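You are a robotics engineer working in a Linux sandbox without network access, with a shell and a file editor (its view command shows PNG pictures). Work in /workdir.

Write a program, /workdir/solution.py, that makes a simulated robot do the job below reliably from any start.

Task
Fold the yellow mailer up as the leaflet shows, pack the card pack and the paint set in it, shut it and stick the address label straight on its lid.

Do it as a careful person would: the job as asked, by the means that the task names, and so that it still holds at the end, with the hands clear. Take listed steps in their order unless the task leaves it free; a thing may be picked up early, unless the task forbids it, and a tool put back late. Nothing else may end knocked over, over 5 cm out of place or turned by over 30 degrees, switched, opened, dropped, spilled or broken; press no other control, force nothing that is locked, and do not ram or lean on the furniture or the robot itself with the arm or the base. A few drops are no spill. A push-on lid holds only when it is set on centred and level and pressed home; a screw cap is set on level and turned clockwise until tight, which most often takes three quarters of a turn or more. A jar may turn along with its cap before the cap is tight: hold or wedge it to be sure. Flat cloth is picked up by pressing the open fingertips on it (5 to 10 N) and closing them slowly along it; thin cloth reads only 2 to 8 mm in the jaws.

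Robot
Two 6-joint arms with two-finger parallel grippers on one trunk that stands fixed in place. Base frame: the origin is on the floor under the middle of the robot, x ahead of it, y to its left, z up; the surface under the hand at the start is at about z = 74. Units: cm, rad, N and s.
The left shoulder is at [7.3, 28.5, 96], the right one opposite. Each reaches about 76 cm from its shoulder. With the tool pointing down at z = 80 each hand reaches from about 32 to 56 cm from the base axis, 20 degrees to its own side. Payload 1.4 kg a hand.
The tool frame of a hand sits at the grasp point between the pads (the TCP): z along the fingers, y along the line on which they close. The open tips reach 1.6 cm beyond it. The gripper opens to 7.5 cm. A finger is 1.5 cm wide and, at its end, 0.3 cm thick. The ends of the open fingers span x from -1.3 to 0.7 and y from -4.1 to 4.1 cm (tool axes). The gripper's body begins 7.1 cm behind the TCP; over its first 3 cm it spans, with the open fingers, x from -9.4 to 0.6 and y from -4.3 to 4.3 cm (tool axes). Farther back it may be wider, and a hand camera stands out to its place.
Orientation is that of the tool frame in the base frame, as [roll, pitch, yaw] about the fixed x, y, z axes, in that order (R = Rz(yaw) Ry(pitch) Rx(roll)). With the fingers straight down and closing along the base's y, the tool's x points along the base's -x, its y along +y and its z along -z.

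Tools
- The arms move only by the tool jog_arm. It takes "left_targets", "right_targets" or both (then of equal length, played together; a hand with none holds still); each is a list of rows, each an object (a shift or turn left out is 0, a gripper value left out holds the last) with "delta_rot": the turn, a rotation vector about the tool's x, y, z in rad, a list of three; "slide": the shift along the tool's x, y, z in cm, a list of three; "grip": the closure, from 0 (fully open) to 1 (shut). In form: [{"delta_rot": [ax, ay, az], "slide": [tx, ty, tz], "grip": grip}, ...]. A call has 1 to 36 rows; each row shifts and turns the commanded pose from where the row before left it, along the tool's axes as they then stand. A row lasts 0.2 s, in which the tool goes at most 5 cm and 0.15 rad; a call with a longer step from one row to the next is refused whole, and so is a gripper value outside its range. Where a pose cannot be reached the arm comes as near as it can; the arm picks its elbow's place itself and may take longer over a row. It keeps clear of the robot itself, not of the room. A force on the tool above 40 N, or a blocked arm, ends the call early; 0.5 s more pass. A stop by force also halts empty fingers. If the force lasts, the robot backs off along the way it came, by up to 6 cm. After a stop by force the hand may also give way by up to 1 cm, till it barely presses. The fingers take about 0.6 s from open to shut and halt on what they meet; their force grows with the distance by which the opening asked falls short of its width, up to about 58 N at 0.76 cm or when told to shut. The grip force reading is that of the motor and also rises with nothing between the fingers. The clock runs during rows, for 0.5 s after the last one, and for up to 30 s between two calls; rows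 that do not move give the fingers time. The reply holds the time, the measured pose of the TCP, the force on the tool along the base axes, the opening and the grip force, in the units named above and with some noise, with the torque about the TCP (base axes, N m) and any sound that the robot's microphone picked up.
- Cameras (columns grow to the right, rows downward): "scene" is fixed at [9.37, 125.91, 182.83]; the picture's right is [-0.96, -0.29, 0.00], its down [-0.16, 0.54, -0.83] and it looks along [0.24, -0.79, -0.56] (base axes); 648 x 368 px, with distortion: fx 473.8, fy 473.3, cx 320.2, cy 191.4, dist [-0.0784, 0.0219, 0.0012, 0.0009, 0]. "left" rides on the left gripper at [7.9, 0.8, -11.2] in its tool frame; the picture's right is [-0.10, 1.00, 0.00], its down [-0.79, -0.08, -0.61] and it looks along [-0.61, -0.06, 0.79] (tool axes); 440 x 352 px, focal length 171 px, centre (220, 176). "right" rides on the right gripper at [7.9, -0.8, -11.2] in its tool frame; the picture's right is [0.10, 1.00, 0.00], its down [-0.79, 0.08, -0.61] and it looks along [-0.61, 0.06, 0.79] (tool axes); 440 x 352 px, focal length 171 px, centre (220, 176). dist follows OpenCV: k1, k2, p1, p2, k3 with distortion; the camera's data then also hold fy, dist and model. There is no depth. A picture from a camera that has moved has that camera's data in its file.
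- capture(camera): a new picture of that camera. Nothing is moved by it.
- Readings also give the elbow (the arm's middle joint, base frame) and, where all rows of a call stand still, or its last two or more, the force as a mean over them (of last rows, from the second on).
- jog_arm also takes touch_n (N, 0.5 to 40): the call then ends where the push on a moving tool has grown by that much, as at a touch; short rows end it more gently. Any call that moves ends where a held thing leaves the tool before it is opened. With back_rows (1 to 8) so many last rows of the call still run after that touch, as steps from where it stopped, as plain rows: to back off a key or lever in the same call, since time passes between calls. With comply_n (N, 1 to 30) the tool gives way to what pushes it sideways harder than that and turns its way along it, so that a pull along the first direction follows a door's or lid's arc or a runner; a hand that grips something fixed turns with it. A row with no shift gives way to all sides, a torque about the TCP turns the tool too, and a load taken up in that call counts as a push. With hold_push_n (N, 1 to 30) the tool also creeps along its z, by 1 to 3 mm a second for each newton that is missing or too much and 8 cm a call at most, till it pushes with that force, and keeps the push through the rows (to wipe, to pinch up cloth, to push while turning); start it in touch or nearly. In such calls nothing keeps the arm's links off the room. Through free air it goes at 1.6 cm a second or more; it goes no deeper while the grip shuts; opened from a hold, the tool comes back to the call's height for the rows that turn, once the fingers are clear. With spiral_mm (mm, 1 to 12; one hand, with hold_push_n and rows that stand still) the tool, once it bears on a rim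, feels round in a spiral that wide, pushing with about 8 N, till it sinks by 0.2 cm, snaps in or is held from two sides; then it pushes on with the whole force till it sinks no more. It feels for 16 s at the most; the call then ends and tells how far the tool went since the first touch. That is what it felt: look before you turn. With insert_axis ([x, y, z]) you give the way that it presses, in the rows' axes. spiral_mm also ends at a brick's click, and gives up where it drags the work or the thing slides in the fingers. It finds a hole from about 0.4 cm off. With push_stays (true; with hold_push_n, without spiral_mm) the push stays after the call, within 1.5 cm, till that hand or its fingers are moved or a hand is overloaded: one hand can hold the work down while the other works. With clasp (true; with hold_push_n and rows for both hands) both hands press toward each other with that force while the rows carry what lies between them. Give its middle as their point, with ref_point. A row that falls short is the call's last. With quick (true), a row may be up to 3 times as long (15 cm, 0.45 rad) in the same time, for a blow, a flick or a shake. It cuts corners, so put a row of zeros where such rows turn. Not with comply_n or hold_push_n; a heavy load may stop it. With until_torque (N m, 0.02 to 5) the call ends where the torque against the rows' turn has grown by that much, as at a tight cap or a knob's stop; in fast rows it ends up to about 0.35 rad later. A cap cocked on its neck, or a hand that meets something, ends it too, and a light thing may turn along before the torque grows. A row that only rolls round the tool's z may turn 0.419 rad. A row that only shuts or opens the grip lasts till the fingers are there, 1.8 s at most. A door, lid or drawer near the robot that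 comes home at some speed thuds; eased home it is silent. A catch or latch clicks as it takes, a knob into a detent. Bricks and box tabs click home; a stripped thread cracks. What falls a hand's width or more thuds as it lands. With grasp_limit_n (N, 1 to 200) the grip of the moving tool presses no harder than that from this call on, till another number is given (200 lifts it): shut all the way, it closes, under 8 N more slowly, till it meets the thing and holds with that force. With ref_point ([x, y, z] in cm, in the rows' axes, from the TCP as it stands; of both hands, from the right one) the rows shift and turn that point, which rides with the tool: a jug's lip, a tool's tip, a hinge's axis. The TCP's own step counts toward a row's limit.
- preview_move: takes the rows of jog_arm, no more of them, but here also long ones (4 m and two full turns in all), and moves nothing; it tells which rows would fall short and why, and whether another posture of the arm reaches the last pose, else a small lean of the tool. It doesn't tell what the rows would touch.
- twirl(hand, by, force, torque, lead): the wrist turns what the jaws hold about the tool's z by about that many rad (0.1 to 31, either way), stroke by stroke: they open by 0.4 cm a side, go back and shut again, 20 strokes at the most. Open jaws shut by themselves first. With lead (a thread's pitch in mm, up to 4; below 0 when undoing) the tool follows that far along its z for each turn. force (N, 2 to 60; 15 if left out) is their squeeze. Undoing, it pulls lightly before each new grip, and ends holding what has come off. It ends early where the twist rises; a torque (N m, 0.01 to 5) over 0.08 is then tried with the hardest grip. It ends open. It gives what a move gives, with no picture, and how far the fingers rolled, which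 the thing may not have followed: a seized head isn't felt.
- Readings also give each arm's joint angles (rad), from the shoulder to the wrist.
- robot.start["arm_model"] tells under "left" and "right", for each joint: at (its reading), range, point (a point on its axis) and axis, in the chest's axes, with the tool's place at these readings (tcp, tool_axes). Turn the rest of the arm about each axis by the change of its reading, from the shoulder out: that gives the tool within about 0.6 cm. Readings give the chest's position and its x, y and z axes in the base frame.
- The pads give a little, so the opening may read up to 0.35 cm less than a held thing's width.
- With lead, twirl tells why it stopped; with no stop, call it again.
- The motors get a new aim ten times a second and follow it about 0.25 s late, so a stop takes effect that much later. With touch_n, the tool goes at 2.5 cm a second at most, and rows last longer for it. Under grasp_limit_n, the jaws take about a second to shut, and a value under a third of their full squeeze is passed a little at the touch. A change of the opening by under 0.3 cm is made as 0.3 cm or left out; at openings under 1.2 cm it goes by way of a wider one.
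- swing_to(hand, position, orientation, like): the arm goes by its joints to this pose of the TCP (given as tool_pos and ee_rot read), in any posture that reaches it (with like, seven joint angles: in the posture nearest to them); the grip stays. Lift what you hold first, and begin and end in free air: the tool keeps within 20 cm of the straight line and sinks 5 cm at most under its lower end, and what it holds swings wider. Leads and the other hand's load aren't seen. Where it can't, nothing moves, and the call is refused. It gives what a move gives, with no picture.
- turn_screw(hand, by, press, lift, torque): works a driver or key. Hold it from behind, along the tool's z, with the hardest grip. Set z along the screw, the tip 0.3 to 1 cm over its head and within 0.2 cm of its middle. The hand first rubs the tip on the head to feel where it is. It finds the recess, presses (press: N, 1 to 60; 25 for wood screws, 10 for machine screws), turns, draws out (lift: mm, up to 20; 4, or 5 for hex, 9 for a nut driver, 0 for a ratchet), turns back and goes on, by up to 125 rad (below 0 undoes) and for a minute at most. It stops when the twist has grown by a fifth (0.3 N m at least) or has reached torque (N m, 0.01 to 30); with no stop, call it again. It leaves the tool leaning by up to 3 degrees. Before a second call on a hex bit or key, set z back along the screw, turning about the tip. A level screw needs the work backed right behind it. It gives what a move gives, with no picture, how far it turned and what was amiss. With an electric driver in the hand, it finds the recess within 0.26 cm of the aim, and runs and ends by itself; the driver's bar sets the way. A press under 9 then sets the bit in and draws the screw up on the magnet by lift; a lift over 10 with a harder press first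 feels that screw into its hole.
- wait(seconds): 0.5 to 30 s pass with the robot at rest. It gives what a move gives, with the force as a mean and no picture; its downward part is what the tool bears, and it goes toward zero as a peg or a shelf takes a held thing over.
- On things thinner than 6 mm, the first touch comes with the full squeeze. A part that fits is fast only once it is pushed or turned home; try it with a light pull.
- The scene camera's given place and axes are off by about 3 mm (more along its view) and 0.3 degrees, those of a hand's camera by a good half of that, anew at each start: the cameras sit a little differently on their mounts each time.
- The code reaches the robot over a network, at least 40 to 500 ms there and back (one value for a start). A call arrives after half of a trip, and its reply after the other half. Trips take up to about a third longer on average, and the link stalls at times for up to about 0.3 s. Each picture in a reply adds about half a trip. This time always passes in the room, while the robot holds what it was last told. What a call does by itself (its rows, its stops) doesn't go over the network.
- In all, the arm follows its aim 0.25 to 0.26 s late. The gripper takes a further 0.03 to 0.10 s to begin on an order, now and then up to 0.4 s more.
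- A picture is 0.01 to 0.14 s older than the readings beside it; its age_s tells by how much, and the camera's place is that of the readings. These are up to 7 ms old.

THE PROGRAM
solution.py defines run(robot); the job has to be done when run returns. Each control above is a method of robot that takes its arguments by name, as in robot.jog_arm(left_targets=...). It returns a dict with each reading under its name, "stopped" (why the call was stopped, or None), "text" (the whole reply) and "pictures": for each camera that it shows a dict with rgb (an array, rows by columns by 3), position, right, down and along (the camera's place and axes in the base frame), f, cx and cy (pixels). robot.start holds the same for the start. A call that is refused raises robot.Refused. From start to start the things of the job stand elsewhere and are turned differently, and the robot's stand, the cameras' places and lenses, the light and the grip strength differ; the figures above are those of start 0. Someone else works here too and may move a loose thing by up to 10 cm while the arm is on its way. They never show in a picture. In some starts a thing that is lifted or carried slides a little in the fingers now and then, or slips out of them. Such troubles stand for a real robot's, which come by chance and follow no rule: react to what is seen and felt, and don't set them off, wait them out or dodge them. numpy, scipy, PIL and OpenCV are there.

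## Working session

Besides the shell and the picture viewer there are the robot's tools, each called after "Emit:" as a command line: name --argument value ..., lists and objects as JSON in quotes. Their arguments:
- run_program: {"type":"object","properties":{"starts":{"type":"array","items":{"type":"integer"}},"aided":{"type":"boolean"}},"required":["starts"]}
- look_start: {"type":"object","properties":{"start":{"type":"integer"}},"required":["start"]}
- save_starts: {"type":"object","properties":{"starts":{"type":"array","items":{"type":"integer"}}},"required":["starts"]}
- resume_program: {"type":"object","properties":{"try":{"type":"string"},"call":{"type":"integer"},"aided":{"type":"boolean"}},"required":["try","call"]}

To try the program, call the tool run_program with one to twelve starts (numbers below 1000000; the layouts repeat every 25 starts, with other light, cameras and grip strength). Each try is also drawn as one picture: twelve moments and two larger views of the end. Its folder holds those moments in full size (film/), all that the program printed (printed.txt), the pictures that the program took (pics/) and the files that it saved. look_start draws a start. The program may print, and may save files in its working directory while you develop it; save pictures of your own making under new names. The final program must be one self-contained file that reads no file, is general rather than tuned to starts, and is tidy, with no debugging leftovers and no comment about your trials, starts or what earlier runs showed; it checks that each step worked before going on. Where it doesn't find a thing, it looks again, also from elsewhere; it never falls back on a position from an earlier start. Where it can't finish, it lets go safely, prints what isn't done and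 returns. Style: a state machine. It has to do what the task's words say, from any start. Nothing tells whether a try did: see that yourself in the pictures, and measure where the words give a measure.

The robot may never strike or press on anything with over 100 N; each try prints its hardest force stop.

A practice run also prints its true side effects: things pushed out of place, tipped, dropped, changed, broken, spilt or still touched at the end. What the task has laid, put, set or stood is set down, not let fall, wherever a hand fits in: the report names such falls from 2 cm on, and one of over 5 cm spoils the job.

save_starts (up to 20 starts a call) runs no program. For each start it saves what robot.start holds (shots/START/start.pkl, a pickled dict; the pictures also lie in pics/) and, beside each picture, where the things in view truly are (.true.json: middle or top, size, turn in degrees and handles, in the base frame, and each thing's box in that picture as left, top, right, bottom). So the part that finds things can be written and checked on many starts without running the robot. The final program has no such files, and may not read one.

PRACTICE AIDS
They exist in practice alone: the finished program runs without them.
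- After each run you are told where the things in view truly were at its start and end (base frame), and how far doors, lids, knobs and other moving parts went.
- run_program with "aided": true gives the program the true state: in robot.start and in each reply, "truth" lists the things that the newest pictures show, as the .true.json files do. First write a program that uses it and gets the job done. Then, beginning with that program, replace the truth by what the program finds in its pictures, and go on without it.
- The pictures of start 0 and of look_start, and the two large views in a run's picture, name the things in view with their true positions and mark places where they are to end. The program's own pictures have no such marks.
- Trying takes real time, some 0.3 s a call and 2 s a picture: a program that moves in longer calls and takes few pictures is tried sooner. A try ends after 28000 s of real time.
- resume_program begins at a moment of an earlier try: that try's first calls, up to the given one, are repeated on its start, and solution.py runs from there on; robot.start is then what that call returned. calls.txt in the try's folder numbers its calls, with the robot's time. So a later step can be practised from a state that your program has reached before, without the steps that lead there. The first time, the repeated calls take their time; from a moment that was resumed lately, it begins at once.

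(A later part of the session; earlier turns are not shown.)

```bash
cd /workdir; for s in 73 76 78 86 81 82; do echo "=== $s"; grep -E "^== CK|Could not|END" runs/075_start$s/out.txt | cut -c1-200 | head -48; done | head -c 14000
```

```text
=== 73
== CK 0 find the mailer t=0 
== CK 5 calibrate the arms t=7 
== CK 57 make room to crease t=145 
== CK 117 crease the front wall t=278 fr=40 Rbe=30
== CK 132 crease the right back ear t=312 fr=61 Rbe=30
== CK 148 crease the left back ear t=346 fr=60 Rbe=73
== CK 180 crease the right inner wall t=404 fr=60 Lbe=74 Rbe=72
== CK 209 crease the left inner wall t=461 fr=60 Lbe=74 Ri=69 Rbe=72
== CK 242 make room to fold the first side t=527 fr=60 Lbe=73 Li=71 Ri=69 Rbe=72
== CK 259 stand the front wall up t=568 fr=60 Lbe=73 Li=71 Ri=68 Rbe=72
== CK 280 fold the first ears in t=611 fr=83 Lfe=-4 Lbe=73 Li=71 Ri=68 Rfe=-4 Rbe=72
== CK 296 raise the first side wall t=644 fr=74 Lfe=91 Lbe=92 Li=71 Ri=68 Rfe=-4 Rbe=72
== CK 310 raise the back wall t=670 fr=70 Lo=50 Lfe=91 Lr=-2 Lbe=92 Li=28 Ri=68 Rfe=-4 Rbe=72
== CK 388 roll the first side wall over t=824 fr=83 Lo=49 Lfe=91 ba=92 Lbe=92 Li=28 Ri=68 Rfe=-4 Rbe=72
== CK 449 make room to fold the second side t=924 fr=88 Lo=90 Lfe=90 ba=90 Lr=81 Lbe=90 Li=100 Ri=68 Rfe=-4 Rbe=70
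== CK 449 fold the second ears in t=924 fr=88 Lo=90 Lfe=90 ba=90 Lr=81 Lbe=90 Li=100 Ri=68 Rfe=-4 Rbe=70
== CK 482 raise the second side wall t=1000 fr=91 Lo=90 Lfe=90 ba=90 Lr=76 Lbe=90 Li=104 Ri=68 Rfe=84 Rbe=82
== CK 497 roll the second side wall over t=1031 fr=90 Lo=90 Lfe=90 ba=89 Lr=75 Lbe=90 Li=105 Ri=23 Ro=45 Rfe=91 Rbe=82
== CK 535 make room to pack t=1091 fr=90 Lo=90 Lfe=90 ba=89 Lr=73 Lbe=90 Li=106 Ri=100 Ro=90 Rfe=90 Rr=79 Rbe=90
== CK 535 pack the card pack t=1091 fr=90 Lo=90 Lfe=90 ba=89 Lr=73 Lbe=90 Li=106 Ri=100 Ro=90 Rfe=90 Rr=79 Rbe=90
== CK 558 pack the paint set t=1132 fr=90 Lo=90 Lfe=90 ba=89 Lr=73 Lbe=90 Li=106 Ri=100 Ro=90 Rfe=90 Rr=79 Rbe=90
== CK 584 make room to finish t=1175 fr=90 Lo=90 Lfe=90 ba=89 Lr=73 Lbe=90 Li=106 Ri=100 Ro=90 Rfe=90 Rr=79 Rbe=90
== CK 584 fold the right wing t=1175 fr=90 Lo=90 Lfe=90 ba=89 Lr=73 Lbe=90 Li=106 Ri=100 Ro=90 Rfe=90 Rr=79 Rbe=90
== CK 609 fold the left wing t=1233 fr=90 Lo=90 Lfe=90 ba=90 Lr=71 Lbe=90 Li=108 Ri=100 Ro=90 Rfe=90 Rr=79 Rbe=90 Rw=96
== CK 624 fold the tuck flap t=1267 fr=88 Lo=90 Lfe=90 ba=87 Lr=71 Lbe=89 Li=73 Ri=101 Ro=90 Rfe=90 Rr=78 Rbe=90 Rw=96 Lw=87
== CK 641 shut the lid t=1301 fr=88 Lo=90 Lfe=90 ba=89 Lr=71 Lbe=89 Li=74 Ri=101 Ro=90 Rfe=90 Rr=78 Rbe=90 Rw=96 Lw=86 tu=67
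Could not shut the lid: the lid does not stay shut.
== CK 666 make room to finish t=1348 fr=89 Lo=53 Lfe=91 ba=88 Lr=35 Lbe=92 Li=83 Ri=102 Ro=90 Rfe=90 Rr=78 Rbe=90 Rw=96 li=6 Lw=84 tu=97
Could not fold the left wing: no room to sweep a flap round.
END stopped t=1415
=== 76
== CK 0 find the mailer t=0 
== CK 5 calibrate the arms t=6 
== CK 57 make room to crease t=109 
== CK 57 crease the front wall t=109 
== CK 86 crease the right back ear t=162 fr=59
== CK 111 crease the left back ear t=203 Rbe=67 fr=59
== CK 147 crease the right inner wall t=258 Rbe=66 fr=58 Lbe=68
== CK 177 crease the left inner wall t=304 Ri=68 Rbe=66 fr=58 Lbe=68
== CK 205 make room to fold the first side t=345 Ri=68 Rbe=66 fr=58 Li=68 Lbe=67
== CK 205 stand the front wall up t=345 Ri=68 Rbe=66 fr=58 Li=68 Lbe=67
== CK 227 fold the first ears in t=378 Ri=68 Rfe=-10 Rbe=66 fr=84 Lfe=-10 Li=68 Lbe=67
== CK 243 raise the first side wall t=404 Ri=68 Rfe=-10 Rbe=66 fr=75 Lfe=87 Li=68 Lbe=89
== CK 257 raise the back wall t=424 Ri=68 Rfe=-10 Rbe=66 fr=72 Lfe=87 Lo=48 Li=30 Lr=-2 Lbe=89
== CK 315 roll the first side wall over t=511 Ri=68 Rfe=-10 Rbe=62 fr=84 Lfe=87 Lo=47 ba=92 Li=31 Lbe=89
== CK 412 make room to fold the second side t=621 Ri=68 Rfe=-10 Rbe=62 fr=88 Lfe=90 Lo=90 ba=90 Li=101 Lr=80 Lbe=90
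== CK 433 fold the second ears in t=656 Ri=68 Rfe=-10 Rbe=62 fr=90 Lfe=90 Lo=90 ba=90 Li=102 Lr=78 Lbe=90
== CK 462 raise the second side wall t=699 Ri=67 Rfe=94 Rbe=94 fr=89 Lfe=90 Lo=90 ba=89 Li=106 Lr=75 Lbe=90
== CK 476 roll the second side wall over t=721 Ri=22 Ro=44 Rfe=94 Rbe=94 fr=89 Lfe=90 Lo=90 ba=89 Li=106 Lr=74 Lbe=90
== CK 515 make room to pack t=766 Ri=94 Rr=86 Ro=90 Rfe=90 Rbe=90 fr=89 Lfe=90 Lo=90 ba=89 Li=106 Lr=73 Lbe=90
== CK 515 pack the card pack t=766 Ri=94 Rr=86 Ro=90 Rfe=90 Rbe=90 fr=89 Lfe=90 Lo=90 ba=89 Li=106 Lr=73 Lbe=90
== CK 537 pack the paint set t=800 Ri=94 Rr=86 Ro=90 Rfe=90 Rbe=90 fr=89 Lfe=90 Lo=90 ba=89 Li=106 Lr=73 Lbe=90
== CK 559 make room to finish t=828 Ri=94 Rr=86 Ro=90 Rfe=90 Rbe=90 fr=89 Lfe=90 Lo=90 ba=89 Li=106 Lr=73 Lbe=90
== CK 559 fold the right wing t=828 Ri=94 Rr=86 Ro=90 Rfe=90 Rbe=90 fr=89 Lfe=90 Lo=90 ba=89 Li=106 Lr=73 Lbe=90
== CK 574 fold the left wing t=856 Ri=94 Rr=85 Ro=90 Rfe=90 Rbe=90 fr=89 Lfe=87 Lo=49 Rw=95 ba=89 Li=73 Lr=45 Lbe=90
== CK 589 fold the tuck flap t=885 Ri=95 Rr=84 Ro=90 Rfe=90 Rbe=90 fr=89 Lfe=87 Lo=49 Rw=95 ba=86 Li=74 Lr=45 Lbe=88 Lw=93
== CK 604 shut the lid t=912 Ri=96 Rr=84 Ro=90 Rfe=90 Rbe=90 fr=89 Lfe=87 Lo=49 Rw=95 ba=89 Li=75 Lr=46 Lbe=88 Lw=93 tu=56
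Could not shut the lid: the mailer does not look as it should.
Could not make room to finish: the mailer does not look as it should.
Could not make room to finish: the mailer does not look as it should.
Could not make room to finish: the mailer does not look as it should.
Could not make room to finish: the mailer does not look as it should.
Could not make room to finish: the mailer does not look as it should.
END make room to finish t=940
=== 78
== CK 0 find the mailer t=0 
== CK 5 calibrate the arms t=6 
== CK 59 make room to crease t=121 
== CK 88 crease the front wall t=184 Ri=36
== CK 125 crease the right back ear t=245 fr=60 Ri=36
== CK 153 crease the left back ear t=295 fr=59 Ri=36 Rbe=72
== CK 184 crease the right inner wall t=347 fr=59 Ri=36 Lbe=58 Rbe=72
== CK 199 crease the left inner wall t=377 fr=59 Ri=68 Lbe=58 Rbe=72
== CK 231 make room to fold the first side t=432 fr=58 Ri=68 Lbe=58 Rbe=72 Li=64
== CK 231 stand the front wall up t=432 fr=58 Ri=68 Lbe=58 Rbe=72 Li=64
== CK 253 fold the first ears in t=469 Rfe=-7 fr=83 Ri=68 Lfe=-7 Lbe=58 Rbe=72 Li=64
== CK 269 raise the first side wall t=499 Rfe=-7 fr=75 Ri=68 Lfe=88 Lbe=91 Rbe=72 Li=64
== CK 283 raise the back wall t=520 Rfe=-7 fr=71 Ri=68 Lfe=88 Lbe=91 Rbe=72 Lo=48 Lr=-2 Li=15
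== CK 357 roll the first side wall over t=649 Rfe=-7 fr=84 Ri=67 Lfe=88 Lbe=91 ba=92 Rbe=65 Lo=48 Li=16
== CK 438 make room to fold the second side t=756 Rfe=-8 fr=88 Ri=67 Lfe=90 Lbe=90 ba=90 Rbe=64 Lo=90 Lr=78 Li=102
== CK 438 fold the second ears in t=756 Rfe=-8 fr=88 Ri=67 Lfe=90 Lbe=90 ba=90 Rbe=64 Lo=90 Lr=78 Li=102
== CK 474 raise the second side wall t=833 Rfe=95 fr=90 Ri=67 Lfe=90 Lbe=90 ba=90 Rbe=96 Lo=90 Lr=74 Li=107
== CK 488 roll the second side wall over t=858 Rfe=95 fr=90 Ro=44 Ri=22 Lfe=90 Lbe=90 ba=90 Rbe=96 Lo=90 Lr=73 Li=107
== CK 543 make room to pack t=932 Rfe=90 fr=89 Ro=90 Rr=78 Ri=101 Lfe=90 Lbe=90 ba=89 Rbe=90 Lo=90 Lr=72 Li=107
== CK 543 pack the card pack t=932 Rfe=90 fr=89 Ro=90 Rr=78 Ri=101 Lfe=90 Lbe=90 ba=89 Rbe=90 Lo=90 Lr=72 Li=107
== CK 564 pack the paint set t=966 Rfe=90 fr=89 Ro=90 Rr=78 Ri=101 Lfe=90 Lbe=90 ba=89 Rbe=90 Lo=90 Lr=72 Li=107
== CK 590 make room to finish t=1012 Rfe=90 fr=89 Ro=90 Rr=78 Ri=101 Lfe=90 Lbe=90 ba=89 Rbe=90 Lo=90 Lr=72 Li=107
== CK 608 fold the right wing t=1051 Rfe=90 fr=90 Ro=90 Rr=78 Ri=101 Lfe=90 Lbe=90 ba=90 Rbe=90 Lo=90 Lr=72 Li=107
== CK 622 fold the left wing t=1080 Rfe=90 fr=90 Ro=90 Rr=78 Ri=101 Lfe=88 Lbe=88 ba=88 Rbe=90 Lo=50 Rw=95 Lr=43 Li=75
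Could not fold the left wing: the mailer does not look as it should.
== CK 639 make room to finish t=1110 Rfe=90 fr=89 Ro=90 Rr=77 Ri=102 Lfe=88 Lbe=88 ba=88 Rbe=90 Lo=50 Rw=95 Lr=43 Li=75
== CK 639 fold the left wing t=1110 Rfe=90 fr=89 Ro=90 Rr=77 Ri=102 Lfe=88 Lbe=88 ba=88 Rbe=90 Lo=50 Rw=95 Lr=43 Li=75
== CK 653 fold the tuck flap t=1141 Rfe=90 fr=88 Ro=90 Rr=75 Ri=104 Lfe=88 Lw=92 Lbe=88 ba=86 Rbe=90 Lo=50 Rw=96 Lr=44 Li=76
== CK 670 shut the lid t=1171 Rfe=90 fr=88 Ro=90 Rr=75 Ri=104 Lfe=88 Lw=92 Lbe=88 ba=88 Rbe=90 Lo=50 Rw=96 Lr=44 Li=76 tu=55
Could not shut the lid: the mailer does not look as it should.
Could not make room to finish: the mailer does not look as it should.
Could not make room to finish: the mailer does not look as it should.
Could not make room to finish: the mailer does not look as it should.
Could not make room to finish: the mailer does not look as it should.
Could not make room to finish: the mailer does not look as it should.
END make room to finish t=1208
=== 86
== CK 0 find the mailer t=0 
== CK 5 calibrate the arms t=6 
== CK 59 make room to crease t=107 
== CK 245 crease the front wall t=377 fr=36
== CK 262 crease the right back ear t=403 fr=60
== CK 288 crease the left back ear t=445 Rbe=67 fr=59
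== CK 317 crease the right inner wall t=488 Rbe=67 fr=59 Lbe=58
== CK 345 crease the left inner wall t=529 Ri=63 Rbe=64 fr=59 Lbe=58
== CK 393 make room to fold the first side t=598 Ri=62 Rbe=64 fr=58 Lbe=57 Li=63
== CK 393 stand the front wall up t=598 Ri=62 Rbe=64 fr=58 Lbe=57 Li=63
== CK 415 fold the first ears in t=630 Ri=62 Rbe=64 Rfe=-11 fr=84 Lfe=-11 Lbe=57 Li=63
== CK 431 raise the first side wall t=653 Ri=62 Rbe=64 Rfe=-11 fr=76 Lfe=90 Lbe=88 Li=63
== CK 445 raise the back wall t=671 Ri=62 Rbe=64 Rfe=-11 fr=73 Lfe=90 Lo=48 Lbe=88 Li=43
== CK 504 roll the first side wall over t=762 Ri=62 Rbe=63 Rfe=-11 fr=84 Lfe=90 ba=92 Lo=46 Lbe=88 Li=43
== CK 569 make room to fold the second side t=831 Ri=62 Rbe=64 Rfe=-11 fr=84 Lfe=90 ba=90 Lo=90 Lr=78 Lbe=90 Li=102
Could not make room to fold the second side: the mailer has moved.
== CK 583 make room to fold the second side t=861 Ri=62 Rbe=64 Rfe=-11 fr=88 Lfe=90 ba=90 Lo=90 Lr=77 Lbe=90 Li=102
== CK 598 fold the second ears in t=886 Ri=62 Rbe=64 Rfe=-11 fr=89 Lfe=90 ba=90 Lo=90 Lr=77 Lbe=90 Li=102
== CK 626 raise the second side wall t=929 Ri=62 Rbe=94 Rfe=79 fr=89 Lfe=90 ba=89 Lo=90 Lr=74 Lbe=90 Li=107
== CK 640 roll the second side wall over t=953 Ri=22 Ro=42 Rbe=94 Rfe=84 fr=88 Lfe=90 ba=89 Lo=90 Lr=73 Lbe=90 Li=107
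== CK 674 make room to pack t=991 Ri=99 Rr=80 Ro=90 Rbe=90 Rfe=90 fr=87 Lfe=90 ba=89 Lo=90 Lr=73 Lbe=90 Li=106
== CK 674 pack the card pack t=991 Ri=99 Rr=80 Ro=90 Rbe=90 Rfe=90 fr=87 Lfe=90 ba=89 Lo=90 Lr=73 Lbe=90 Li=106
== CK 699 pack the paint set t=1022 Ri=99 Rr=80 Ro=90 Rbe=90 Rfe=90 fr=89 Lfe=90 ba=89 Lo=90 Lr=73 Lbe=90 Li=106
== CK 731 make room to finish t=1065 Ri=99 Rr=80 Ro=90 Rbe=90 Rfe=90 fr=89 Lfe=90 ba=89 Lo=90 Lr=73 Lbe=90 Li=106
== CK 731 fold the right wing t=1065 Ri=99 Rr=80 Ro=90 Rbe=90 Rfe=90 fr=89 Lfe=90 ba=89 Lo=90 Lr=73 Lbe=90 Li=106
Could not fold the right wing: the mailer does not look as it should.
== CK 747 make room to finish t=1095 Ri=99 Rr=80 Ro=90 Rbe=90 Rfe=90 fr=89 Lfe=88 ba=89 Lo=36 Lr=44 Lbe=88 Li=74
== CK 747 fold the right wing t=1095 Ri=99 Rr=80 Ro=90 Rbe=90 Rfe=90 fr=89 Lfe=88 ba=89 Lo=36 Lr=44 Lbe=88 Li=74
Could not fold the right wing: a flap does not stay up.
== CK 791 make room to finish t=1169 Ri=99 Rr=80 Ro=90 Rbe=90 Rfe=90 fr=89 Lfe=90 Rw=3 ba=90 Lo=36 Lr=43 Lbe=86 Li=74
== CK 805 fold the right wing t=1193 Ri=100 Rr=80 Ro=90 Rbe=90 Rfe=90 fr=90 Lfe=90 Rw=3 ba=89 Lo=36 Lr=43 Lbe=86 Li=74
Could not fold the right wing: stopped in row 9 (left hand): the force on the tool passed its limit at 40 N (the readings are from after the stop); the commanded pose is now the measured one.
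== CK 824 make room to finish t=1221 Ri=100 Rr=80 Ro=90 Rbe=90 Rfe=90 fr=90 Lfe=90 Rw=3 ba=90 Lo=36 Lr=44 Lbe=87 Li=75
== CK 838 fold the right wing t=1245 Ri=100 Rr=80 Ro=90 Rbe=90 Rfe=90 fr=91 Lfe=90 Rw=3 ba=90 Lo=37 Lr=44 Lbe=87 Li=75
Could not fold the right wing: the mailer does not look as it should.
== CK 863 make room to finish t=1289 Ri=100 Rr=80 Ro=90 Rbe=90 Rfe=90 fr=91 Lfe=90 Rw=3 ba=90 Lo=16 Lr=46 Lbe=87 Li=77
== CK 880 fold the right wing t=1316 Ri=100 Rr=79 Ro=90 Rbe=90 Rfe=90 fr=90 Lfe=90 Rw=3 ba=90 Lo=16 Lr=46 Lbe=87 Li=77
Could not fold the right wing: the mailer has moved.
END fold the right wing t=1331
=== 81
== CK 0 find the mailer t=0 
== CK 5 calibrate the arms t=7 
== CK 57 make room to crease t=112 
== CK 83 crease the front wall t=169 fr=32
== CK 100 crease the right back ear t=199 fr=61
Could not crease the right back ear: something has been moved.
== CK 108 make room to crease t=211 fr=61
== CK 108 crease the right back ear t=211 fr=61
== CK 136 crease the left back ear t=259 fr=61 Rbe=72
== CK 166 crease the right inner wall t=306 fr=61 Lbe=73 Rbe=72
Could not crease the right inner wall: the flap is not between the fingers.
== CK 201 make room to crease t=362 fr=61 Lbe=73 Rbe=72
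== CK 201 crease the right inner wall t=362 fr=61 Lbe=73 Rbe=72
Could not crease the right inner wall: the flap is not between the fingers.
== CK 216 make room to crease t=384 fr=61 Lbe=73 Rbe=72
== CK 216 crease the right inner wall t=384 fr=61 Lbe=73 Rbe=72
== CK 216 crease the left inner wall t=384 fr=61 Lbe=73 Rbe=72
Could not crease the left inner wall: the flap is not between the fingers.
== CK 275 make room to crease t=483 Li=17 Lr=-2 fr=60 Lbe=72 Rbe=71
== CK 275 crease the left inner wall t=483 Li=17 Lr=-2 fr=60 Lbe=72 Rbe=71
== CK 314 make room to fold the first side t=545 Li=71 fr=60 Lbe=72 Rbe=71
== CK 314 stand the front wall up t=545 Li=71 fr=60 Lbe=72 Rbe=71
== CK 343 fold the first ears in t=596 Li=71 Rfe=-8 Lfe=-8 fr=83 Lbe=72 Rbe=71
== CK 359 raise the first side wall t=621 Li=71 Rfe=-8 Lfe=84 fr=74 Lbe=88 Rbe=71
== CK 374 raise the back wall t=643 Li=14 Lr=-2 Rfe=-8 Lo=50 Lfe=84 fr=70 Lbe=88 Rbe=71
== CK 454 roll the first side wall over t=764 Li=15 Rfe=-8 Lo=48 Lfe=84 fr=84 Lbe=88 Rbe=85 ba=92
== CK 496 make room to fold the second side t=818 Li=94 Lr=86 Rfe=-7 Lo=90 Lfe=90 fr=88 Lbe=90 Ro=-2 Rbe=72 ba=90
== CK 516 fold the second ears in t=856 Li=94 Lr=85 Rfe=-7 Lo=90 Lfe=90 fr=90 Lbe=90 Rbe=72 ba=90
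== CK 545 raise the second side wall t=907 Li=100 Lr=80 Rfe=91 Lo=90 Lfe=90 fr=91 Lbe=90 Rbe=95 ba=89 Rw=-2
Could not raise the second side wall: the flap is not between the fingers.
== CK 570 make room to fold the second side t=949 Li=102 Lr=77 Rfe=91 Lo=90 Lfe=90 fr=90 Lbe=90 Rbe=95 ba=89
```

```bash
cd /workdir; cat dev/hj.py | head -120; cat dev/part; W=210 dev/part 075_start76 "CK.*fold the second ears in" | head -60
```

```text
import time
TRUE_NAME={'card pack':'card pack','paint set':'paint set','label':'address label'}
def true_thing(T,n): t=T[TRUE_NAME[n]]; return flat_pose(*t['centre'][:2],t['yaw'],t['centre'][2]-SIZES[n][2]/2)
def pl(M): return '%.1f %.1f %.0f'%(M[0,3],M[1,3],yaw_of(M))
def dpl(A,B): D=inv(A)@B; return '%.2f %.2f %.1f°'%(D[0,3],D[1,3],yaw_of(D))
CAP=1400; ORACLE=False; RESUME={}; STOP_AT=None
_look=Looker.interpret; _track=track; _fit=Looker.fit_arms; _notice=Looker.notice; _survey=Looker.survey
def _tr(views,mailer,former,spreads):
    cams=[v.camera for v in views]; r=_track(views,mailer,former,spreads); TRACKS.append((cams,mailer.place,dict(mailer.angles),spreads,(agreement(views,r[0]),r[1],dict(former.angles)))); return r
TRACKS=[]
def _lk(self,*beliefs):
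    sp=self.robot; TRACKS.clear(); n0=sp.n-len(self.views)-(len(self.views)-2); t0=time.process_time()
    try: _look(self,*beliefs)
    except Trouble:
        if not ORACLE: raise
    finally:
        if TRACKS:
            fresh=[n for n,k in sp.stamp.items() if k>n0]; sp.fresh={n:sp.truth[n] for n in fresh}
            T=sp.mailer(); T=T.but({'place':self.G@T.place}); m=self.mailer; cams,P0,A0,spreads,r=TRACKS[0]; known=[TN[n[14:]] for n in fresh if n[14:] in TN]
            pickle.dump(dict(pics=[v.picture for v in self.views],cams=cams,dark=[v.dark>0 for v in self.views],clear=[v.clear>0 for v in self.views],prior=(P0,A0),spreads=spreads,true=(T.place,T.angles),known=known,tilt=sp.truth['yellow mailer']['tilt'],got=(m.place,m.angles),former=r[2],things=self.things,doubts=[v.doubt for v in self.views]),open('look_%04d.pkl'%sp.n,'wb'))
            bad=' '.join('%s %.0f>%.0f(%.0f)'%(short(n),A0[n],m.angles[n],T.angles[n]) for n in known if abs(m.angles[n]-T.angles[n])>6 and n not in self.locked)+''.join(' ?%s%.0f'%(short(n),d) for n,d in zip(NAMES,self.doubts) if d>=9)
            print(' LOOK #%d %.0fs cpu%.1f fit %s off %s | %s | ERR %s'%(sp.n,sp.time,time.process_time()-t0,' '.join('%.2f'%t[-1][0] for t in TRACKS),dpl(T.place,m.place),show_angles({n:T.angles[n] for n in NAMES if n in known and n not in self.locked}),bad),'TILT %d'%sp.truth['yellow mailer']['tilt'] if sp.truth['yellow mailer']['tilt']>1 else '')
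    if ORACLE: self.mailer=self.seen=Mailer(T.place,{**A0,**{n:T.angles[n] for n in known}}); self.doubts*=0
def _ft(self,shots,passes):
    sp=self.robot; t0=time.process_time()
    pickle.dump(dict(shots=[(s.hand.side,s.q,s.hand.mount,s.picture) for s in shots],errors={s:h.errors for s,h in self.hands.items()},place=self.mailer.place,true=sp.mailer().place,truth=sp.truth),open('cal_%04d.pkl'%sp.n,'wb'))
    r=_fit(self,shots,passes); T=sp.mailer().place; self.G=self.mailer.place@inv(T)
    print(' FIT #%d %.0fs cpu%.0f share %.2f true %s gauge %s'%(sp.n,sp.time,time.process_time()-t0,r,pl(T),dpl(T,self.mailer.place))); return r
def _nt(self,name,expected=None):
    M,ok=_notice(self,name,expected); sp=self.robot
    if TRUE_NAME[name] in sp.truth:
        T=self.G@true_thing(sp.truth,name)
        pickle.dump(dict(pics=[v.picture for v in self.views[-3:]],cams=[v.camera for v in self.views[-3:]],name=name,true=T,mailer=(self.mailer.place,self.mailer.angles),expected=expected),open('thing_%04d_%s.pkl'%(sp.n,name[0]),'wb'))
        print(' NOTICE #%d'%sp.n,name,ok,'true',pl(T),'z%.1f'%T[2,3],'off',None if M is None else dpl(T,M)+' dz%.1f'%(M[2,3]-T[2,3]),'in box frame',dpl(self.G@sp.mailer().place,T))
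    return M,ok
def _sv(self): _survey(self); print(' SURVEY edge',self.table_edge,'far',inv(self.obstacles['leaflet'][0])[0,3]-11)
if not OFFLINE: Looker.interpret=_lk; Looker.fit_arms=_ft; Looker.notice=_nt; Looker.survey=_sv; track=_tr
class Stop(Exception): pass
def _wrap(name,st):
    (action,*args),nxt,back=st
    def act(job,*a):
        if name==STOP_AT or not OFFLINE and job.robot.time>CAP: raise Stop
        if name not in getattr(job,'passed',()) or name.startswith('make'): checkpoint(job,name)
        action(job,*a); flush_efforts(); job.passed=getattr(job,'passed',set())|{name}
    return (act,*args),nxt,back
STATES={n:_wrap(n,s) for n,s in STATES.items()}
_effort=Rehearsal.effort; EFFORTS=[]
def _ef(self,phase):
    IMAGINING.append(1); P=self.mailer.place
    try: e=_effort(self,phase)
    finally: IMAGINING.pop()
    EFFORTS.append('%.0f %.0f %.0f: %s'%(P[0,3],P[1,3],yaw_of(P),'%.1f'%e if e<999 else 'x%d'%(len(phase)-e//1000))); return e
Rehearsal.effort=_ef
_pm=Job.place_mailer; _slide=Folder.slide_path
def flush_efforts():
    if EFFORTS and not QUIET: print(' EFFORTS',' | '.join(EFFORTS))
    EFFORTS.clear()
def _sp(self,goal):
    flush_efforts(); r=_slide(self,goal)
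    if not QUIET: print(' SLIDE',pl(self.mailer.place),'>',pl(goal),len(r))
    return r
Folder.slide_path=_sp
def prepare(job): pass
def run(robot):
    if START in RESUME and robot.start.get('time',1)>0: job,state=restore(robot,*RESUME[START])
    else: job,state=Job(Spy(robot)),next(iter(STATES)); job.G=np.eye(4)
    prepare(job)
    try: undone=work(job,state)
    except Stop: undone='stopped'
    except Exception:
        import traceback; undone='CRASH'; print(traceback.format_exc())
    print('END',undone,'t=%.0f'%job.robot.time); builtins.print('END',undone)

_choose=Folder.choose
QUIET=False; IMAGINING=[]
_imagine=Folder.imagine
def _im(self,*a):
    IMAGINING.append(1)
    try: return _imagine(self,*a)
    finally: IMAGINING.pop()
Folder.imagine=_im
def eases(self,w,touching,partner):
    P=np.array([k[0] for k in w.keys]); o=self.other(w.hand); p=o.balls(None if o.busy else o.parking) if partner is None else partner
    return np.minimum(w.hand.room(P),self.clearance(w.hand,P,np.array([k[1] for k in w.keys]),np.array([k[2].frames for k in w.keys]),touching,p)),p
def _ch(self,ways,touching,what,partner=None):
    if QUIET or IMAGINING: return _choose(self,ways,touching,what,partner)
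    try: w=_choose(self,ways,touching,what,partner)
    except Trouble:
        w=max(ways,key=lambda w:eases(self,w,touching,partner)[0].min()); e,p=eases(self,w,touching,partner); j=int(np.argmin(e)); print('  best',e.round(1),w.hand.name,desc(w.settings),why(self,w.hand,*w.keys[j],touching,p)); raise
    e,p=eases(self,w,touching,partner); j=int(np.argmin(e))
    print(' >',what,w.hand.name,desc(w.settings),'cost %.1f'%w.cost,'k%d'%j,why(self,w.hand,*w.keys[j],touching,p)); return w
def why(self,hand,M,o,m,touching,partner):
    q,mg=inverse(hand.side,M); q=q-hand.errors[:6]; r=np.minimum(q-LIMITS[:,0],LIMITS[:,1]-q); out=[(20*(r.min()-.06),'j%d'%(r.argmin()+1)),(2*mg-1.2,'reach')]
    C=arm_balls(hand.side,M,o); F=FINGERS
    for n,ob in self.obstacles.items():
        g=outside(ob,C)-RADII
        if n in touching: g[:F]=99
        out.append((g.min(),'%s/%s'%(n,ball(g.argmin()))))
    g=panel_gaps(m.frames,C)-RADII; g[np.array([n in touching for n in NAMES])|('table' in touching)&(m.frames[:,2,2]>.995),:F]=99; a,b=np.unravel_index(g.argmin(),g.shape); out.append((g.min(),'%s/%s'%(short(NAMES[a]),ball(b))))
    out.append((own_gap(C),'own'))
    if partner is not None: out.append(((cdist(C,partner.reshape(-1,3))-RADII[:,None]-np.resize(RADII,partner.size//3)).min()-1,'other'))
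    return ' '.join('%s:%.1f'%(n,v) for v,n in sorted(out)[:2])
def ball(i):
    F=2*len(FINGER)
    return 'finger%d'%(i%len(FINGER)) if i<F else 'body' if i<F+10 else 'cam' if i<F+14 else 'link%d'%(i-F-14)
def desc(s):
    if isinstance(s,np.ndarray) and s.shape==(4,4) and abs(s[2,2])>.5: return 'xy %.1f %.1f yaw %.0f tilt %.0f'%(s[0,3],s[1,3],yaw_of(s),np.degrees(np.arccos(abs(s[2,2]))))
    if isinstance(s,np.ndarray) and s.shape==(4,4): return 'at %.1f %.1f slant %.0f f%d'%(s[0,3],s[1,3],np.degrees(np.arctan2(-s[0,2],-s[1,2])),np.sign(np.cross(Z,s[:3,2])@s[:3,0]))
    if isinstance(s,np.ndarray) and s.shape==(3,3): return 'yaw %.0f tilt %.0f'%(yaw_of(s),np.degrees(np.arccos(abs(s[2,2]))))
    if isinstance(s,np.ndarray) and s.shape==(3,): return '%.1f/%.1f'%tuple(s[:2])
    if isinstance(s,float): return '%.3g'%s
    if isinstance(s,dict): return ' '.join('%s=%.0f'%(short(n),v) for n,v in s.items() if n!='place')
    if isinstance(s,(tuple,list)): return '('+', '.join(desc(x) for x in s)+')'
    return str(s)
Folder.choose=_ch
_route=Arms.route
def _rt(self,hand,goal,opening):
    try: return _route(self,hand,goal,opening)
    except Trouble:
#!/bin/bash
# part run "from" [nth] : log from the nth match to the next state, short
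awk -v N=${3:-1} -v P="$2" '$0~P{n++; if(n==N){print;next}} n==N{print; if(/^Could|^== CK|^END/)exit}' /workdir/runs/$1/out.txt | sed -E 's/ F \[([-0-9]+) +([-0-9]+) +([-0-9]+) *\]/ F\1,\2,\3/; s/ lag[0-9./]+//; s/ [0-9]+s / /; s/ [0-9.]+° F/ F/; s/ t0//; s/\|box/b/; s/ cpu[0-9.]+//; s/ m\[[^]]*\]//' | cut -c1-${W:-150}
== CK 433 fold the second ears in t=656 Ri=68 Rfe=-10 Rbe=62 fr=90 Lfe=90 Lo=90 ba=90 Li=102 Lr=78 Lbe=90
 > sweep a flap round right ((0.2/0.0, 0, -60), (-1.6, 4), 148) cost 2.1 k5 fr/finger4:1.5 j6:6.3
 > hold the mailer down left (xy -9.0 0.1 yaw -90 tilt 34, 5) cost 1.6 k1 Lw/finger12:1.6 other:2.4
#434 r [29.7 -7.5 19.5] F1,1,1 o0.00 
#435 l [-9 1.1 9.6] F0,1,-0 o3.01 
 LOOK #437 fit 0.43 off -0.03 0.07 -0.8° | Rbe=62 | ERR  
#438 l [-9.1 0.9 3.9] F1,0,2 o3.01 
#439 l [-10.1 -0.8 2.2] F-2,-2,1 o1.54 b -1.0 -0.2 0.0 1° 
 > sweep a flap round right ((0.2/0.0, 0, -60), (-1.6, 4), 148) cost 2.1 k5 fr/finger4:1.5 other:2.4
#440 r [12 -9.2 6.6] F0,0,2 o0.00 Li=104 Lr=76 b -1.1 -0.3 0.0 -0° 
 LOOK #442 fit 0.43 off 0.03 -0.06 0.0° | Rfe=-10 Ri=67 | ERR  
#443 r [6.1 -3.5 2.1] F2,0,0 o0.00 Rfe=172 
#445 r [10.7 -2.4 7.6] F-1,1,-1 o0.00 Rfe=94 
 LOOK #447 fit 0.41 off 0.07 -0.07 -0.2° | Rfe=94 Rbe=62 Ri=67 | ERR  
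 > sweep a flap round right ((0.4/0.6, 0, 90), (0, 4), 152) cost 3.0 k3 Rfe/finger1:1.0 trunk/link8:6.5
#448 l [-8.1 1.2 10.6] F1,0,-2 o2.98 b 0.2 0.3 -0.1 -0° 
 > sweep a flap round right ((0.4/0.2, 0, 90), (0, 4), 152) cost 2.9 k3 Rfe/finger1:0.9 trunk/link8:6.5
 > hold the mailer down left (xy -9.0 -2.2 yaw -90 tilt 48, 5) cost 2.1 k1 fr/finger4:0.7 other:1.6
#449 r [30.9 -7 19.4] F-1,1,-1 o0.00 b 0.2 0.3 -0.1 -0° 
#450 l [-9.1 -1.1 9.9] F2,2,0 o2.98 b 0.2 0.3 -0.1 -0° 
 LOOK #452 fit 0.30 off 0.04 0.01 -0.6° | Rfe=94 | ERR  
#453 l [-9 -1.3 3.6] F-1,1,1 o2.98 
#454 l [-9.3 -1.9 3 ] F-0,1,5 o1.48 b -0.4 -0.3 0.0 1° t1 
 > sweep a flap round right ((0.6/0.4, 0, 60), (0, 4), 152) cost 2.9 k3 Rfe/finger2:1.0 other:6.3
#455 r [12.4 3.4 8.4] F-1,1,1 o0.00 b -0.2 -0.7 -0.1 -0° 
 LOOK #457 fit 0.24 off 0.27 -0.08 -0.3° | Rfe=94 Rbe=62 Ri=67 | ERR  
#458 r [4.9 5.1 4.1] F2,-3,1 o0.00 Rbe=172 ba=89 
#460 r [10.9 2.2 9.1] F1,-1,-1 o0.00 Rbe=94 
 LOOK #462 fit 0.26 off 0.24 0.05 -0.2° | Rfe=94 Rbe=94 Ri=67 | ERR  
== CK 462 raise the second side wall t=699 Ri=67 Rfe=94 Rbe=94 fr=89 Lfe=90 Lo=90 ba=89 Li=106 Lr=75 Lbe=90
```

```bash
cd /workdir; cat dev/h.py | head -90 | cut -c1-260
```

```text
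# ======================= dev harness
import builtins, os, pickle, sys, types
np.set_printoptions(precision=2, suppress=True, linewidth=170)
OFFLINE='/runs/' not in os.getcwd()
START=0 if OFFLINE else int(os.getcwd().split('start')[-1]); VAR=START//25
def print(*a,**k):
    if OFFLINE: return builtins.print(*a,**k)
    with open('out.txt','a') as f: builtins.print(*a,file=f,**k)
TN={'front wall':'front','back wall':'back','lid':'lid','tuck flap':'tuck'}
for _s,_w in((1,'right'),(-1,'left')):
    for _a,_b in(('front ear','front ear'),('back ear','back ear'),('lid wing','wing'),('outer wall','outer'),('wall top','rim'),('inner wall','inner')): TN[_w+' '+_a]=(_b,_s)
def short(n): return n[:2] if isinstance(n,str) else 'LR'[n[1]>0]+''.join(w[0] for w in n[0].split())
def show_angles(A): return ' '.join('%s=%.0f'%(short(n),v) for n,v in A.items() if abs(v)>1.4)
class Spy:
    "counts calls, keeps the newest truth, logs"
    def __init__(s,robot,n=0):
        s.robot=robot; s.n=n; s.start=robot.start; s.Refused=robot.Refused; s.truth={}; s.job=None; s.fresh={}; s.time=0; s.note(robot.start)
    def note(s,r):
        s.last=r; s.time=r.get('time',s.time); s.fresh={t['name']:t for t in r.get('truth',[])}; s.truth.update(s.fresh); s.stamp={**s.__dict__.get('stamp',{}),**dict.fromkeys(s.fresh,s.n)}
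    def __getattr__(s,name):
        f=getattr(s.robot,name)
        def g(**k):
            r=f(**k); s.n+=1; s.note(r)
            for l in r['text'].split('\n'):
                if any(w in l for w in ('lick','sound','thud','heard')): print('  SOUND #%d'%s.n,l[:100])
            return r
        return g
    def angles(s,fresh=False): return {TN[n[14:]]:t['now'] for n,t in (s.fresh if fresh else s.truth).items() if 'now' in t and n[14:] in TN}
    def mailer(s):
        t=s.truth['yellow mailer']; m=Mailer(flat_pose(*t['centre'][:2],t['yaw']),s.angles())
        P=[(TN[n[14:]],u['centre']) for n,u in s.fresh.items() if 'now' in u]
        if len(P)>3 and t['tilt']<2:
            c=lambda n:np.r_[(PANELS[n][3].min(0)+PANELS[n][3].max(0))/2,.15]
            L=np.array([apply(inv(m.place)@m.frames[NAMES.index(n)],c(n)) for n,_ in P])[:,:2]; W=np.array([p for _,p in P])[:,:2]
            L=L-L.mean(0); W=W-W.mean(0); yaw=np.degrees(np.arctan2((L[:,0]*W[:,1]-L[:,1]*W[:,0]).sum(),(L*W).sum()))
            m=m.but({'place':flat_pose(*t['centre'][:2],t['yaw']+np.clip(wrap(yaw-t['yaw']),-.5,.5))})
        return m
_play=Arms.play
VERBOSE=True; OBS=True
def _logged(self,paths,**o):
    stop=_play(self,paths,**o); sp=self.robot; r=sp.last
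    if VERBOSE or stop:
        B=self.mailer.place; out='#%d %.0fs'%(sp.n,sp.time)
        for h in paths:
            M=h.pose; W=paths[h][-1].pose
            out+=' %s %s miss %s %.1f° F %s o%.2f'%(h.name[0],apply(inv(B)@M,(0,0,TIP)).round(1),(B[:3,:3].T@(apply(M,(0,0,TIP))-apply(W,(0,0,TIP)))).round(2),np.degrees(distance(M,W)[1]),(B[:3,:3].T@r[h.name+'_wrist_force']).round(),h.opening)
            d=distance(h.commanded,h.read)
            if d[0]>3: out+=' lag%.1f/%.2f'%d
        extra=[l for l in r['text'].split('\n') if not l.startswith(('left','right','chest','time','truth','stopped')) or 'short' in l]
        A=sp.angles(True); old=getattr(self,'_shown',{}); ch={n:v for n,v in A.items() if abs(v-old.get(n,0))>1.5}; self._shown={**old,**ch}
        out+=' '+' '.join('%s=%.0f'%(short(n),v) for n,v in ch.items())
        t=sp.fresh.get('yellow mailer')
        if t:
            D=inv(B)@getattr(self,'G',np.eye(4))@flat_pose(*t['centre'][:2],t['yaw'],t['centre'][2]-.15)
            if np.linalg.norm(D[:3,3])>.35 or abs(yaw_of(D))>1.5 or t['tilt']>1: out+=' |box %.1f %.1f %.1f %.0f° t%.0f'%(*D[:3,3],yaw_of(D),t['tilt'])
        print(' '.join(out.split()).replace(' miss ',' m').replace('. ',' ').replace('.]',']').replace('[ ','['),(stop or '')[:75])
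    return stop
Arms.play=_logged
def _register():
    m=types.ModuleType('sol'); sys.modules['sol']=m
    for k,v in list(globals().items()):
        if isinstance(v,type) and v.__module__ in(__name__,'sol'): v.__module__='sol'; setattr(m,k,v)
def checkpoint(job,tag=''):
    if OFFLINE: return
    _register(); sp=job.robot; keep=job.views; job.robot=None; job.views=job.views[-2:]
    pickle.dump((job,sp.truth,tag),open('ck_%d.pkl'%sp.n,'wb')); job.robot=sp; job.views=keep
    print('== CK %d %s t=%.0f'%(sp.n,tag,sp.time),show_angles(sp.angles()))
def restore(robot,run,n):
    _register(); job,tr,tag=pickle.load(open('/workdir/runs/%s/ck_%d.pkl'%(run,n),'rb')); job.robot=Spy(robot,n); job.robot.truth={**tr,**job.robot.truth}; return job,tag
def next_variant():
    "successive runs take successive entries of dev/queue"
    q=open('/workdir/dev/queue').read().split(); open('/workdir/dev/queue','w').write(' '.join(q[1:])); print('VARIANT',q[0]); return q[0]

_wait=Arms.wait
def _lw(self,seconds):
    _wait(self,seconds); r=self.robot.last
    if not OFFLINE and (r['stopped'] or 'measured' in r['text'] or 'back' in r['text'].split('truth')[0]): print(' WAITSTOP #%d'%self.robot.n,r['stopped'],'|',' '.join(l for l in r['text'].split('\n') if not l.startswith(('left','right','chest','time','truth')
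Arms.wait=_lw
_jaws=Arms.jaws
def _lj(self,hand,o,**k):
    _jaws(self,hand,o,**k); sp=self.robot; r=sp.last
    if OFFLINE: return
    A=sp.angles(True); old=getattr(self,'_shown',{}); ch={n:v for n,v in A.items() if abs(v-old.get(n,0))>1.5}; self._shown={**old,**ch}
    s_=-hand.side; o_,m_,i_=(A.get((n,s_),np.nan) for n in('outer','rim','inner')); tab=' tab %.2f %.2f '%(9.32+6.12*cosd(o_)+.67*cosd(o_+m_)+6.19*cosd(o_+m_+i_),.15+6.12*sind(o_)+.67*sind(o_+m_)+6.19*sind(o_+m_+i_)-.15*abs(cosd(o_+m_+i_)))
    print(tab+'#%d jaws %.2f>%.2f grip %.0f Fz %.0f'%(sp.n,o,hand.opening,r[hand.name+'_finger_force'],r[hand.name+'_wrist_force'][2]),' '.join('%s=%.0f'%(short(n),v) for n,v in ch.items()),(r['stopped'] or '')[:70])
Arms.jaws=_lj
```

```bash
cd /workdir; W=200 dev/part 075_start76 "CK.*fold the right wing" | head -30; W=200 dev/part 075_start78 "CK.*fold the right wing" | head -30;  W=200 dev/part 075_start73 "CK.*fold the left wing" | head -30
```

```text
== CK 559 fold the right wing t=828 Ri=94 Rr=86 Ro=90 Rfe=90 Rbe=90 fr=89 Lfe=90 Lo=90 ba=89 Li=106 Lr=73 Lbe=90
 > sweep a flap round right ((0.6/0.0, 0, -60), (1, 4), 156) cost 2.2 k5 li/finger1:1.7 j6:5.6
  best [-1.3 -1.4 -1.4 -1.4 -1.4] left (xy -9.0 -2.2 yaw -90 tilt 48, 5) other:-1.4 fr/finger4:0.7
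 > hold the mailer down left (xy -9.0 -0.2 yaw -90 tilt 48, 5) cost 0.9 k1 fr/finger7:1.9 table/finger0:4.1
#560 r [31.4 -6.8 19.3] F-1,2,1 o0.00 
#561 l [-9 1 9.6] F-0,1,-0 o3.03 
 LOOK #563 fit 0.21 off 0.24 0.03 -0.2° |  | ERR  
#564 l [-9.1 0.9 3.6] F-0,-0,1 o3.03 
#565 l [-10 -0.7 1.9] F1,2,0 o1.83 Lr=72 b -0.6 -0.1 -0.1 0° 
 > sweep a flap round right ((0.6/0.4, 0, -60), (1, 4), 156) cost 2.5 k5 li/finger1:1.5 other:1.6
#566 r [11.1 10.8 17.1] F1,-2,0 o0.00 Li=109 b -0.8 -0.1 0.0 0° 
 LOOK #568 fit -0.13 -0.15 off -0.03 -0.25 0.2° |  | ERR  
#569 r [4.1 6.2 12.8] F1,-5,1 o0.00 Rw=172 li=-10 
#571 r [9.3 2 17.7] F-1,0,-2 o0.00 Rw=95 li=-2 
 LOOK #573 fit 0.02 0.04 off 0.04 0.12 -0.5° | li=-2 Rw=95 | ERR  
#574 l [-8.2 1 10.7] F-1,1,-2 o2.95 Li=73 Lr=45 Lfe=87 Lo=49 b 1.0 0.4 -0.1 -2° 
== CK 574 fold the left wing t=856 Ri=94 Rr=85 Ro=90 Rfe=90 Rbe=90 fr=89 Lfe=87 Lo=49 Rw=95 ba=89 Li=73 Lr=45 Lbe=90
== CK 608 fold the right wing t=1051 Rfe=90 fr=90 Ro=90 Rr=78 Ri=101 Lfe=90 Lbe=90 ba=90 Rbe=90 Lo=90 Lr=72 Li=107
 > sweep a flap round right ((0.6/0.0, 0, -60), (1, 4), 156) cost 2.4 k5 li/finger1:1.6 trunk/link8:6.5
  best [ 0.5 -0.2 -0.2 -0.2 -0.2] left (xy -9.0 -2.2 yaw -90 tilt 48, 5) other:-0.2 fr/finger4:0.7
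 > hold the mailer down left (xy -9.0 -0.2 yaw -90 tilt 48, 5) cost 0.9 k1 fr/finger7:1.9 table/finger0:4.1
#609 l [-9 1 9.6] F1,1,-0 o3.01 
 LOOK #611 fit 0.26 off 0.15 0.29 -0.1° |  | ERR  
#612 l [-9 1 3.9] F1,-0,2 o3.01 
#613 l [-9.7 -0.8 2.1] F1,0,3 o1.52 b -0.3 -0.3 -0.1 -0° 
 > sweep a flap round right ((0.6/0.4, 0, -90), (1, 4), 156) cost 2.6 k5 li/finger1:1.5 j6:1.8
#614 r [11.3 10.4 16.8] F-1,-1,1 o0.00 Li=110 Lr=70 b -0.5 -0.4 -0.1 -0° 
 LOOK #616 fit -0.19 -0.31 off -0.16 -0.18 -0.2° |  | ERR  
#617 r [4.2 6.2 12.7] F2,-2,0 o0.00 Rw=172 li=-7 
#619 r [9.2 2.1 17.6] F-0,-1,-2 o0.00 Rw=96 ba=88 li=-2 
 LOOK #621 fit 0.07 0.05 off 0.07 0.22 1.0° | li=-2 Rw=96 | ERR  
#622 l [-8.5 1.3 10.7] F-1,-2,-2 o2.98 Li=75 Lr=43 Lfe=88 Lo=50 b 0.3 0.4 -0.1 -3° 
== CK 622 fold the left wing t=1080 Rfe=90 fr=90 Ro=90 Rr=78 Ri=101 Lfe=88 Lbe=88 ba=88 Rbe=90 Lo=50 Rw=95 Lr=43 Li=75
== CK 609 fold the left wing t=1233 fr=90 Lo=90 Lfe=90 ba=90 Lr=71 Lbe=90 Li=108 Ri=100 Ro=90 Rfe=90 Rr=79 Rbe=90 Rw=96
 > sweep a flap round left ((0.6/0.0, 0, 60), (-1, 4), 156) cost 2.3 k5 li/finger1:1.7 j6:4.3
  best [-0.9 -0.7 -0.7 -0.7 -0.7] right (xy 9.0 -2.2 yaw -90 tilt 48, 5) other:-0.9 Rw/finger1:1.8
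 > hold the mailer down right (xy 9.0 -2.2 yaw -90 tilt 48, 5) cost 2.1 k1 fr/finger4:0.7 table/finger0:4.1
#610 l [-37.5 -8.9 19.5] F-0,1,-1 o0.00 b 0.0 -0.2 -0.1 -2° 
#611 r [9 -1.1 9.7] F-0,2,1 o2.96 b 0.0 -0.2 -0.1 -2° 
 LOOK #613 fit 0.16 off -0.22 -0.02 0.7° | Rw=96 | ERR  
#614 r [8.9 -1.1 3.6] F-1,-0,2 o2.96 
#615 r [9 -1.5 3.2] F-0,2,3 o1.76 fr=89 Li=73 
 > sweep a flap round left ((0.4/-0.2, 0, 60), (-1, 4), 156) cost 2.4 k5 li/finger1:1.3 other:2.1
#616 l [-11.2 9.9 16.9] F0,1,0 o0.00 Ri=101 
 LOOK #618 fit 0.15 off 0.04 -0.13 -0.4° | Rw=96 | ERR  
#619 l [-4.8 6.5 12.1] F-3,-4,-1 o0.00 Lw=155 Ro=90 li=-4 b 0.5 0.6 0.0 -2° t1 
#621 l [-9.5 1.9 17.3] F-1,-1,-1 o0.00 Lw=87 ba=87 b 0.5 0.6 -0.1 -2° 
 LOOK #623 fit -0.11 -0.08 off -0.01 0.61 0.5° | Rw=96 Lw=87 | ERR  
#624 r [8.3 -1.6 10.6] F-0,-0,-3 o3.04 li=1 b 0.0 -0.6 -0.1 -0° 
== CK 624 fold the tuck flap t=1267 fr=88 Lo=90 Lfe=90 ba=87 Lr=71 Lbe=89 Li=73 Ri=101 Ro=90 Rfe=90 Rr=78 Rbe=90 Rw=96 Lw=87
```

```bash
cd /workdir; W=170 dev/part 075_start76 "CK.*roll the second" | tail -22; echo; grep -hE "Could not" runs/075_start*/out.txt | cut -c1-110 | sort | uniq -c | sort -rn | head -30
```

```text
#491 r [8.8 1.1 3.7] F3,-1,5 o0.92 Ri=127 Rr=49 
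#492 r [8.7 1.1 3.8] F-1,2,-2 o1.63 Rr=38 Rfe=90 Rbe=90 
#493 r [8.6 3.2 2 ] F0,-3,6 o3.39 Ri=123 Lr=74 Rr=36 
 tab 6.72 1.00 #494 jaws 3.40>3.39 grip 1 Fz 5  
#495 r [8.5 3.2 2 ] F0,-2,12 o3.38 Ri=120 Rr=39 
#496 r [8.4 3.1 1.9] F-0,-1,18 o3.38 Ro=88 Ri=103 Rr=57 
#497 r [8.3 2.8 1.4] F-2,-1,24 o3.36 Ri=72 Rr=89 
#499 r [8.3 3.2 1.7] F-1,-1,4 o3.38 Ri=75 Rr=84 
 tab 8.53 0.32 #500 jaws 1.02>1.05 grip 5 Fz 4 Ro=90 Ri=110 Rr=69 
#501 r [8.8 3.3 1.8] F1,-1,12 o1.05 b -0.2 0.3 -0.1 2° 
#502 r [8.7 3.3 1.8] F-0,-2,18 o1.05 b -0.2 0.3 -0.1 2° 
#503 r [8.9 3 1.6] F0,-2,25 o1.05 b -0.2 0.3 -0.1 2° 
 tab 8.70 0.30 #505 jaws 0.00>0.85 grip 53 Fz 25 Rr=71 
  SOUND #507 heard: click, click
 tab 8.69 0.09 #507 jaws 1.60>1.54 grip 0 Fz 24 Ri=91 Rr=89 
#509 r [8.7 3.4 1.6] F-1,0,-1 o1.54 b -0.2 0.3 -0.1 2° 
#510 l [-8.2 -0.4 10.6] F0,0,-1 o3.03 Li=106 b -0.2 0.3 -0.1 2° 
#511 r [8.9 0.8 3.4] F-1,1,-1 o1.84 
#512 r [9.3 0.1 2.8] F-1,1,3 o0.92 Ri=94 Rr=87 
#513 r [8.9 1 10.4] F-0,1,-1 o3.01 
 LOOK #515 fit 0.18 off 0.05 0.14 -0.4° |  | ERR  
== CK 515 make room to pack t=766 Ri=94 Rr=86 Ro=90 Rfe=90 Rbe=90 fr=89 Lfe=90 Lo=90 ba=89 Li=106 Lr=73 Lbe=90

     10 Could not make room to finish: the mailer does not look as it should.
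     10 Could not fold the left wing: the mailer does not look as it should.
      5 Could not raise the second side wall: the flap is not between the fingers.
      3 Could not fold the right wing: the mailer does not look as it should.
      2 Could not shut the lid: the mailer does not look as it should.
      2 Could not pack the card pack: the card pack is not where it was.
      2 Could not make room to fold the second side: the mailer has moved.
      2 Could not crease the right inner wall: the flap is not between the fingers.
      1 Could not shut the lid: the lid does not stay shut.
      1 Could not roll the first side wall over: the mailer does not look as it should.
      1 Could not raise the back wall: something has been moved.
      1 Could not make room to fold the first side: the label is not to be seen.
      1 Could not make room to crease: stopped in row 2 (left hand): the held thing left the tool; the commanded pose 
      1 Could not fold the right wing: the mailer has moved.
      1 Could not fold the right wing: stopped in row 9 (left hand): the force on the tool passed its limit at 40 N (t
      1 Could not fold the right wing: a flap does not stay up.
      1 Could not fold the left wing: no room to sweep a flap round.
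      1 Could not crease the right inner wall: something has been moved.
      1 Could not crease the right back ear: something has been moved.
      1 Could not crease the left inner wall: the flap is not between the fingers.
      1 Could not crease the left inner wall: stopped in row 3 (left hand): the force on the tool passed its limit at 
      1 Could not crease the left inner wall: a flap does not come off the table.
      1 Could not calibrate the arms: the label is not to be seen.
```

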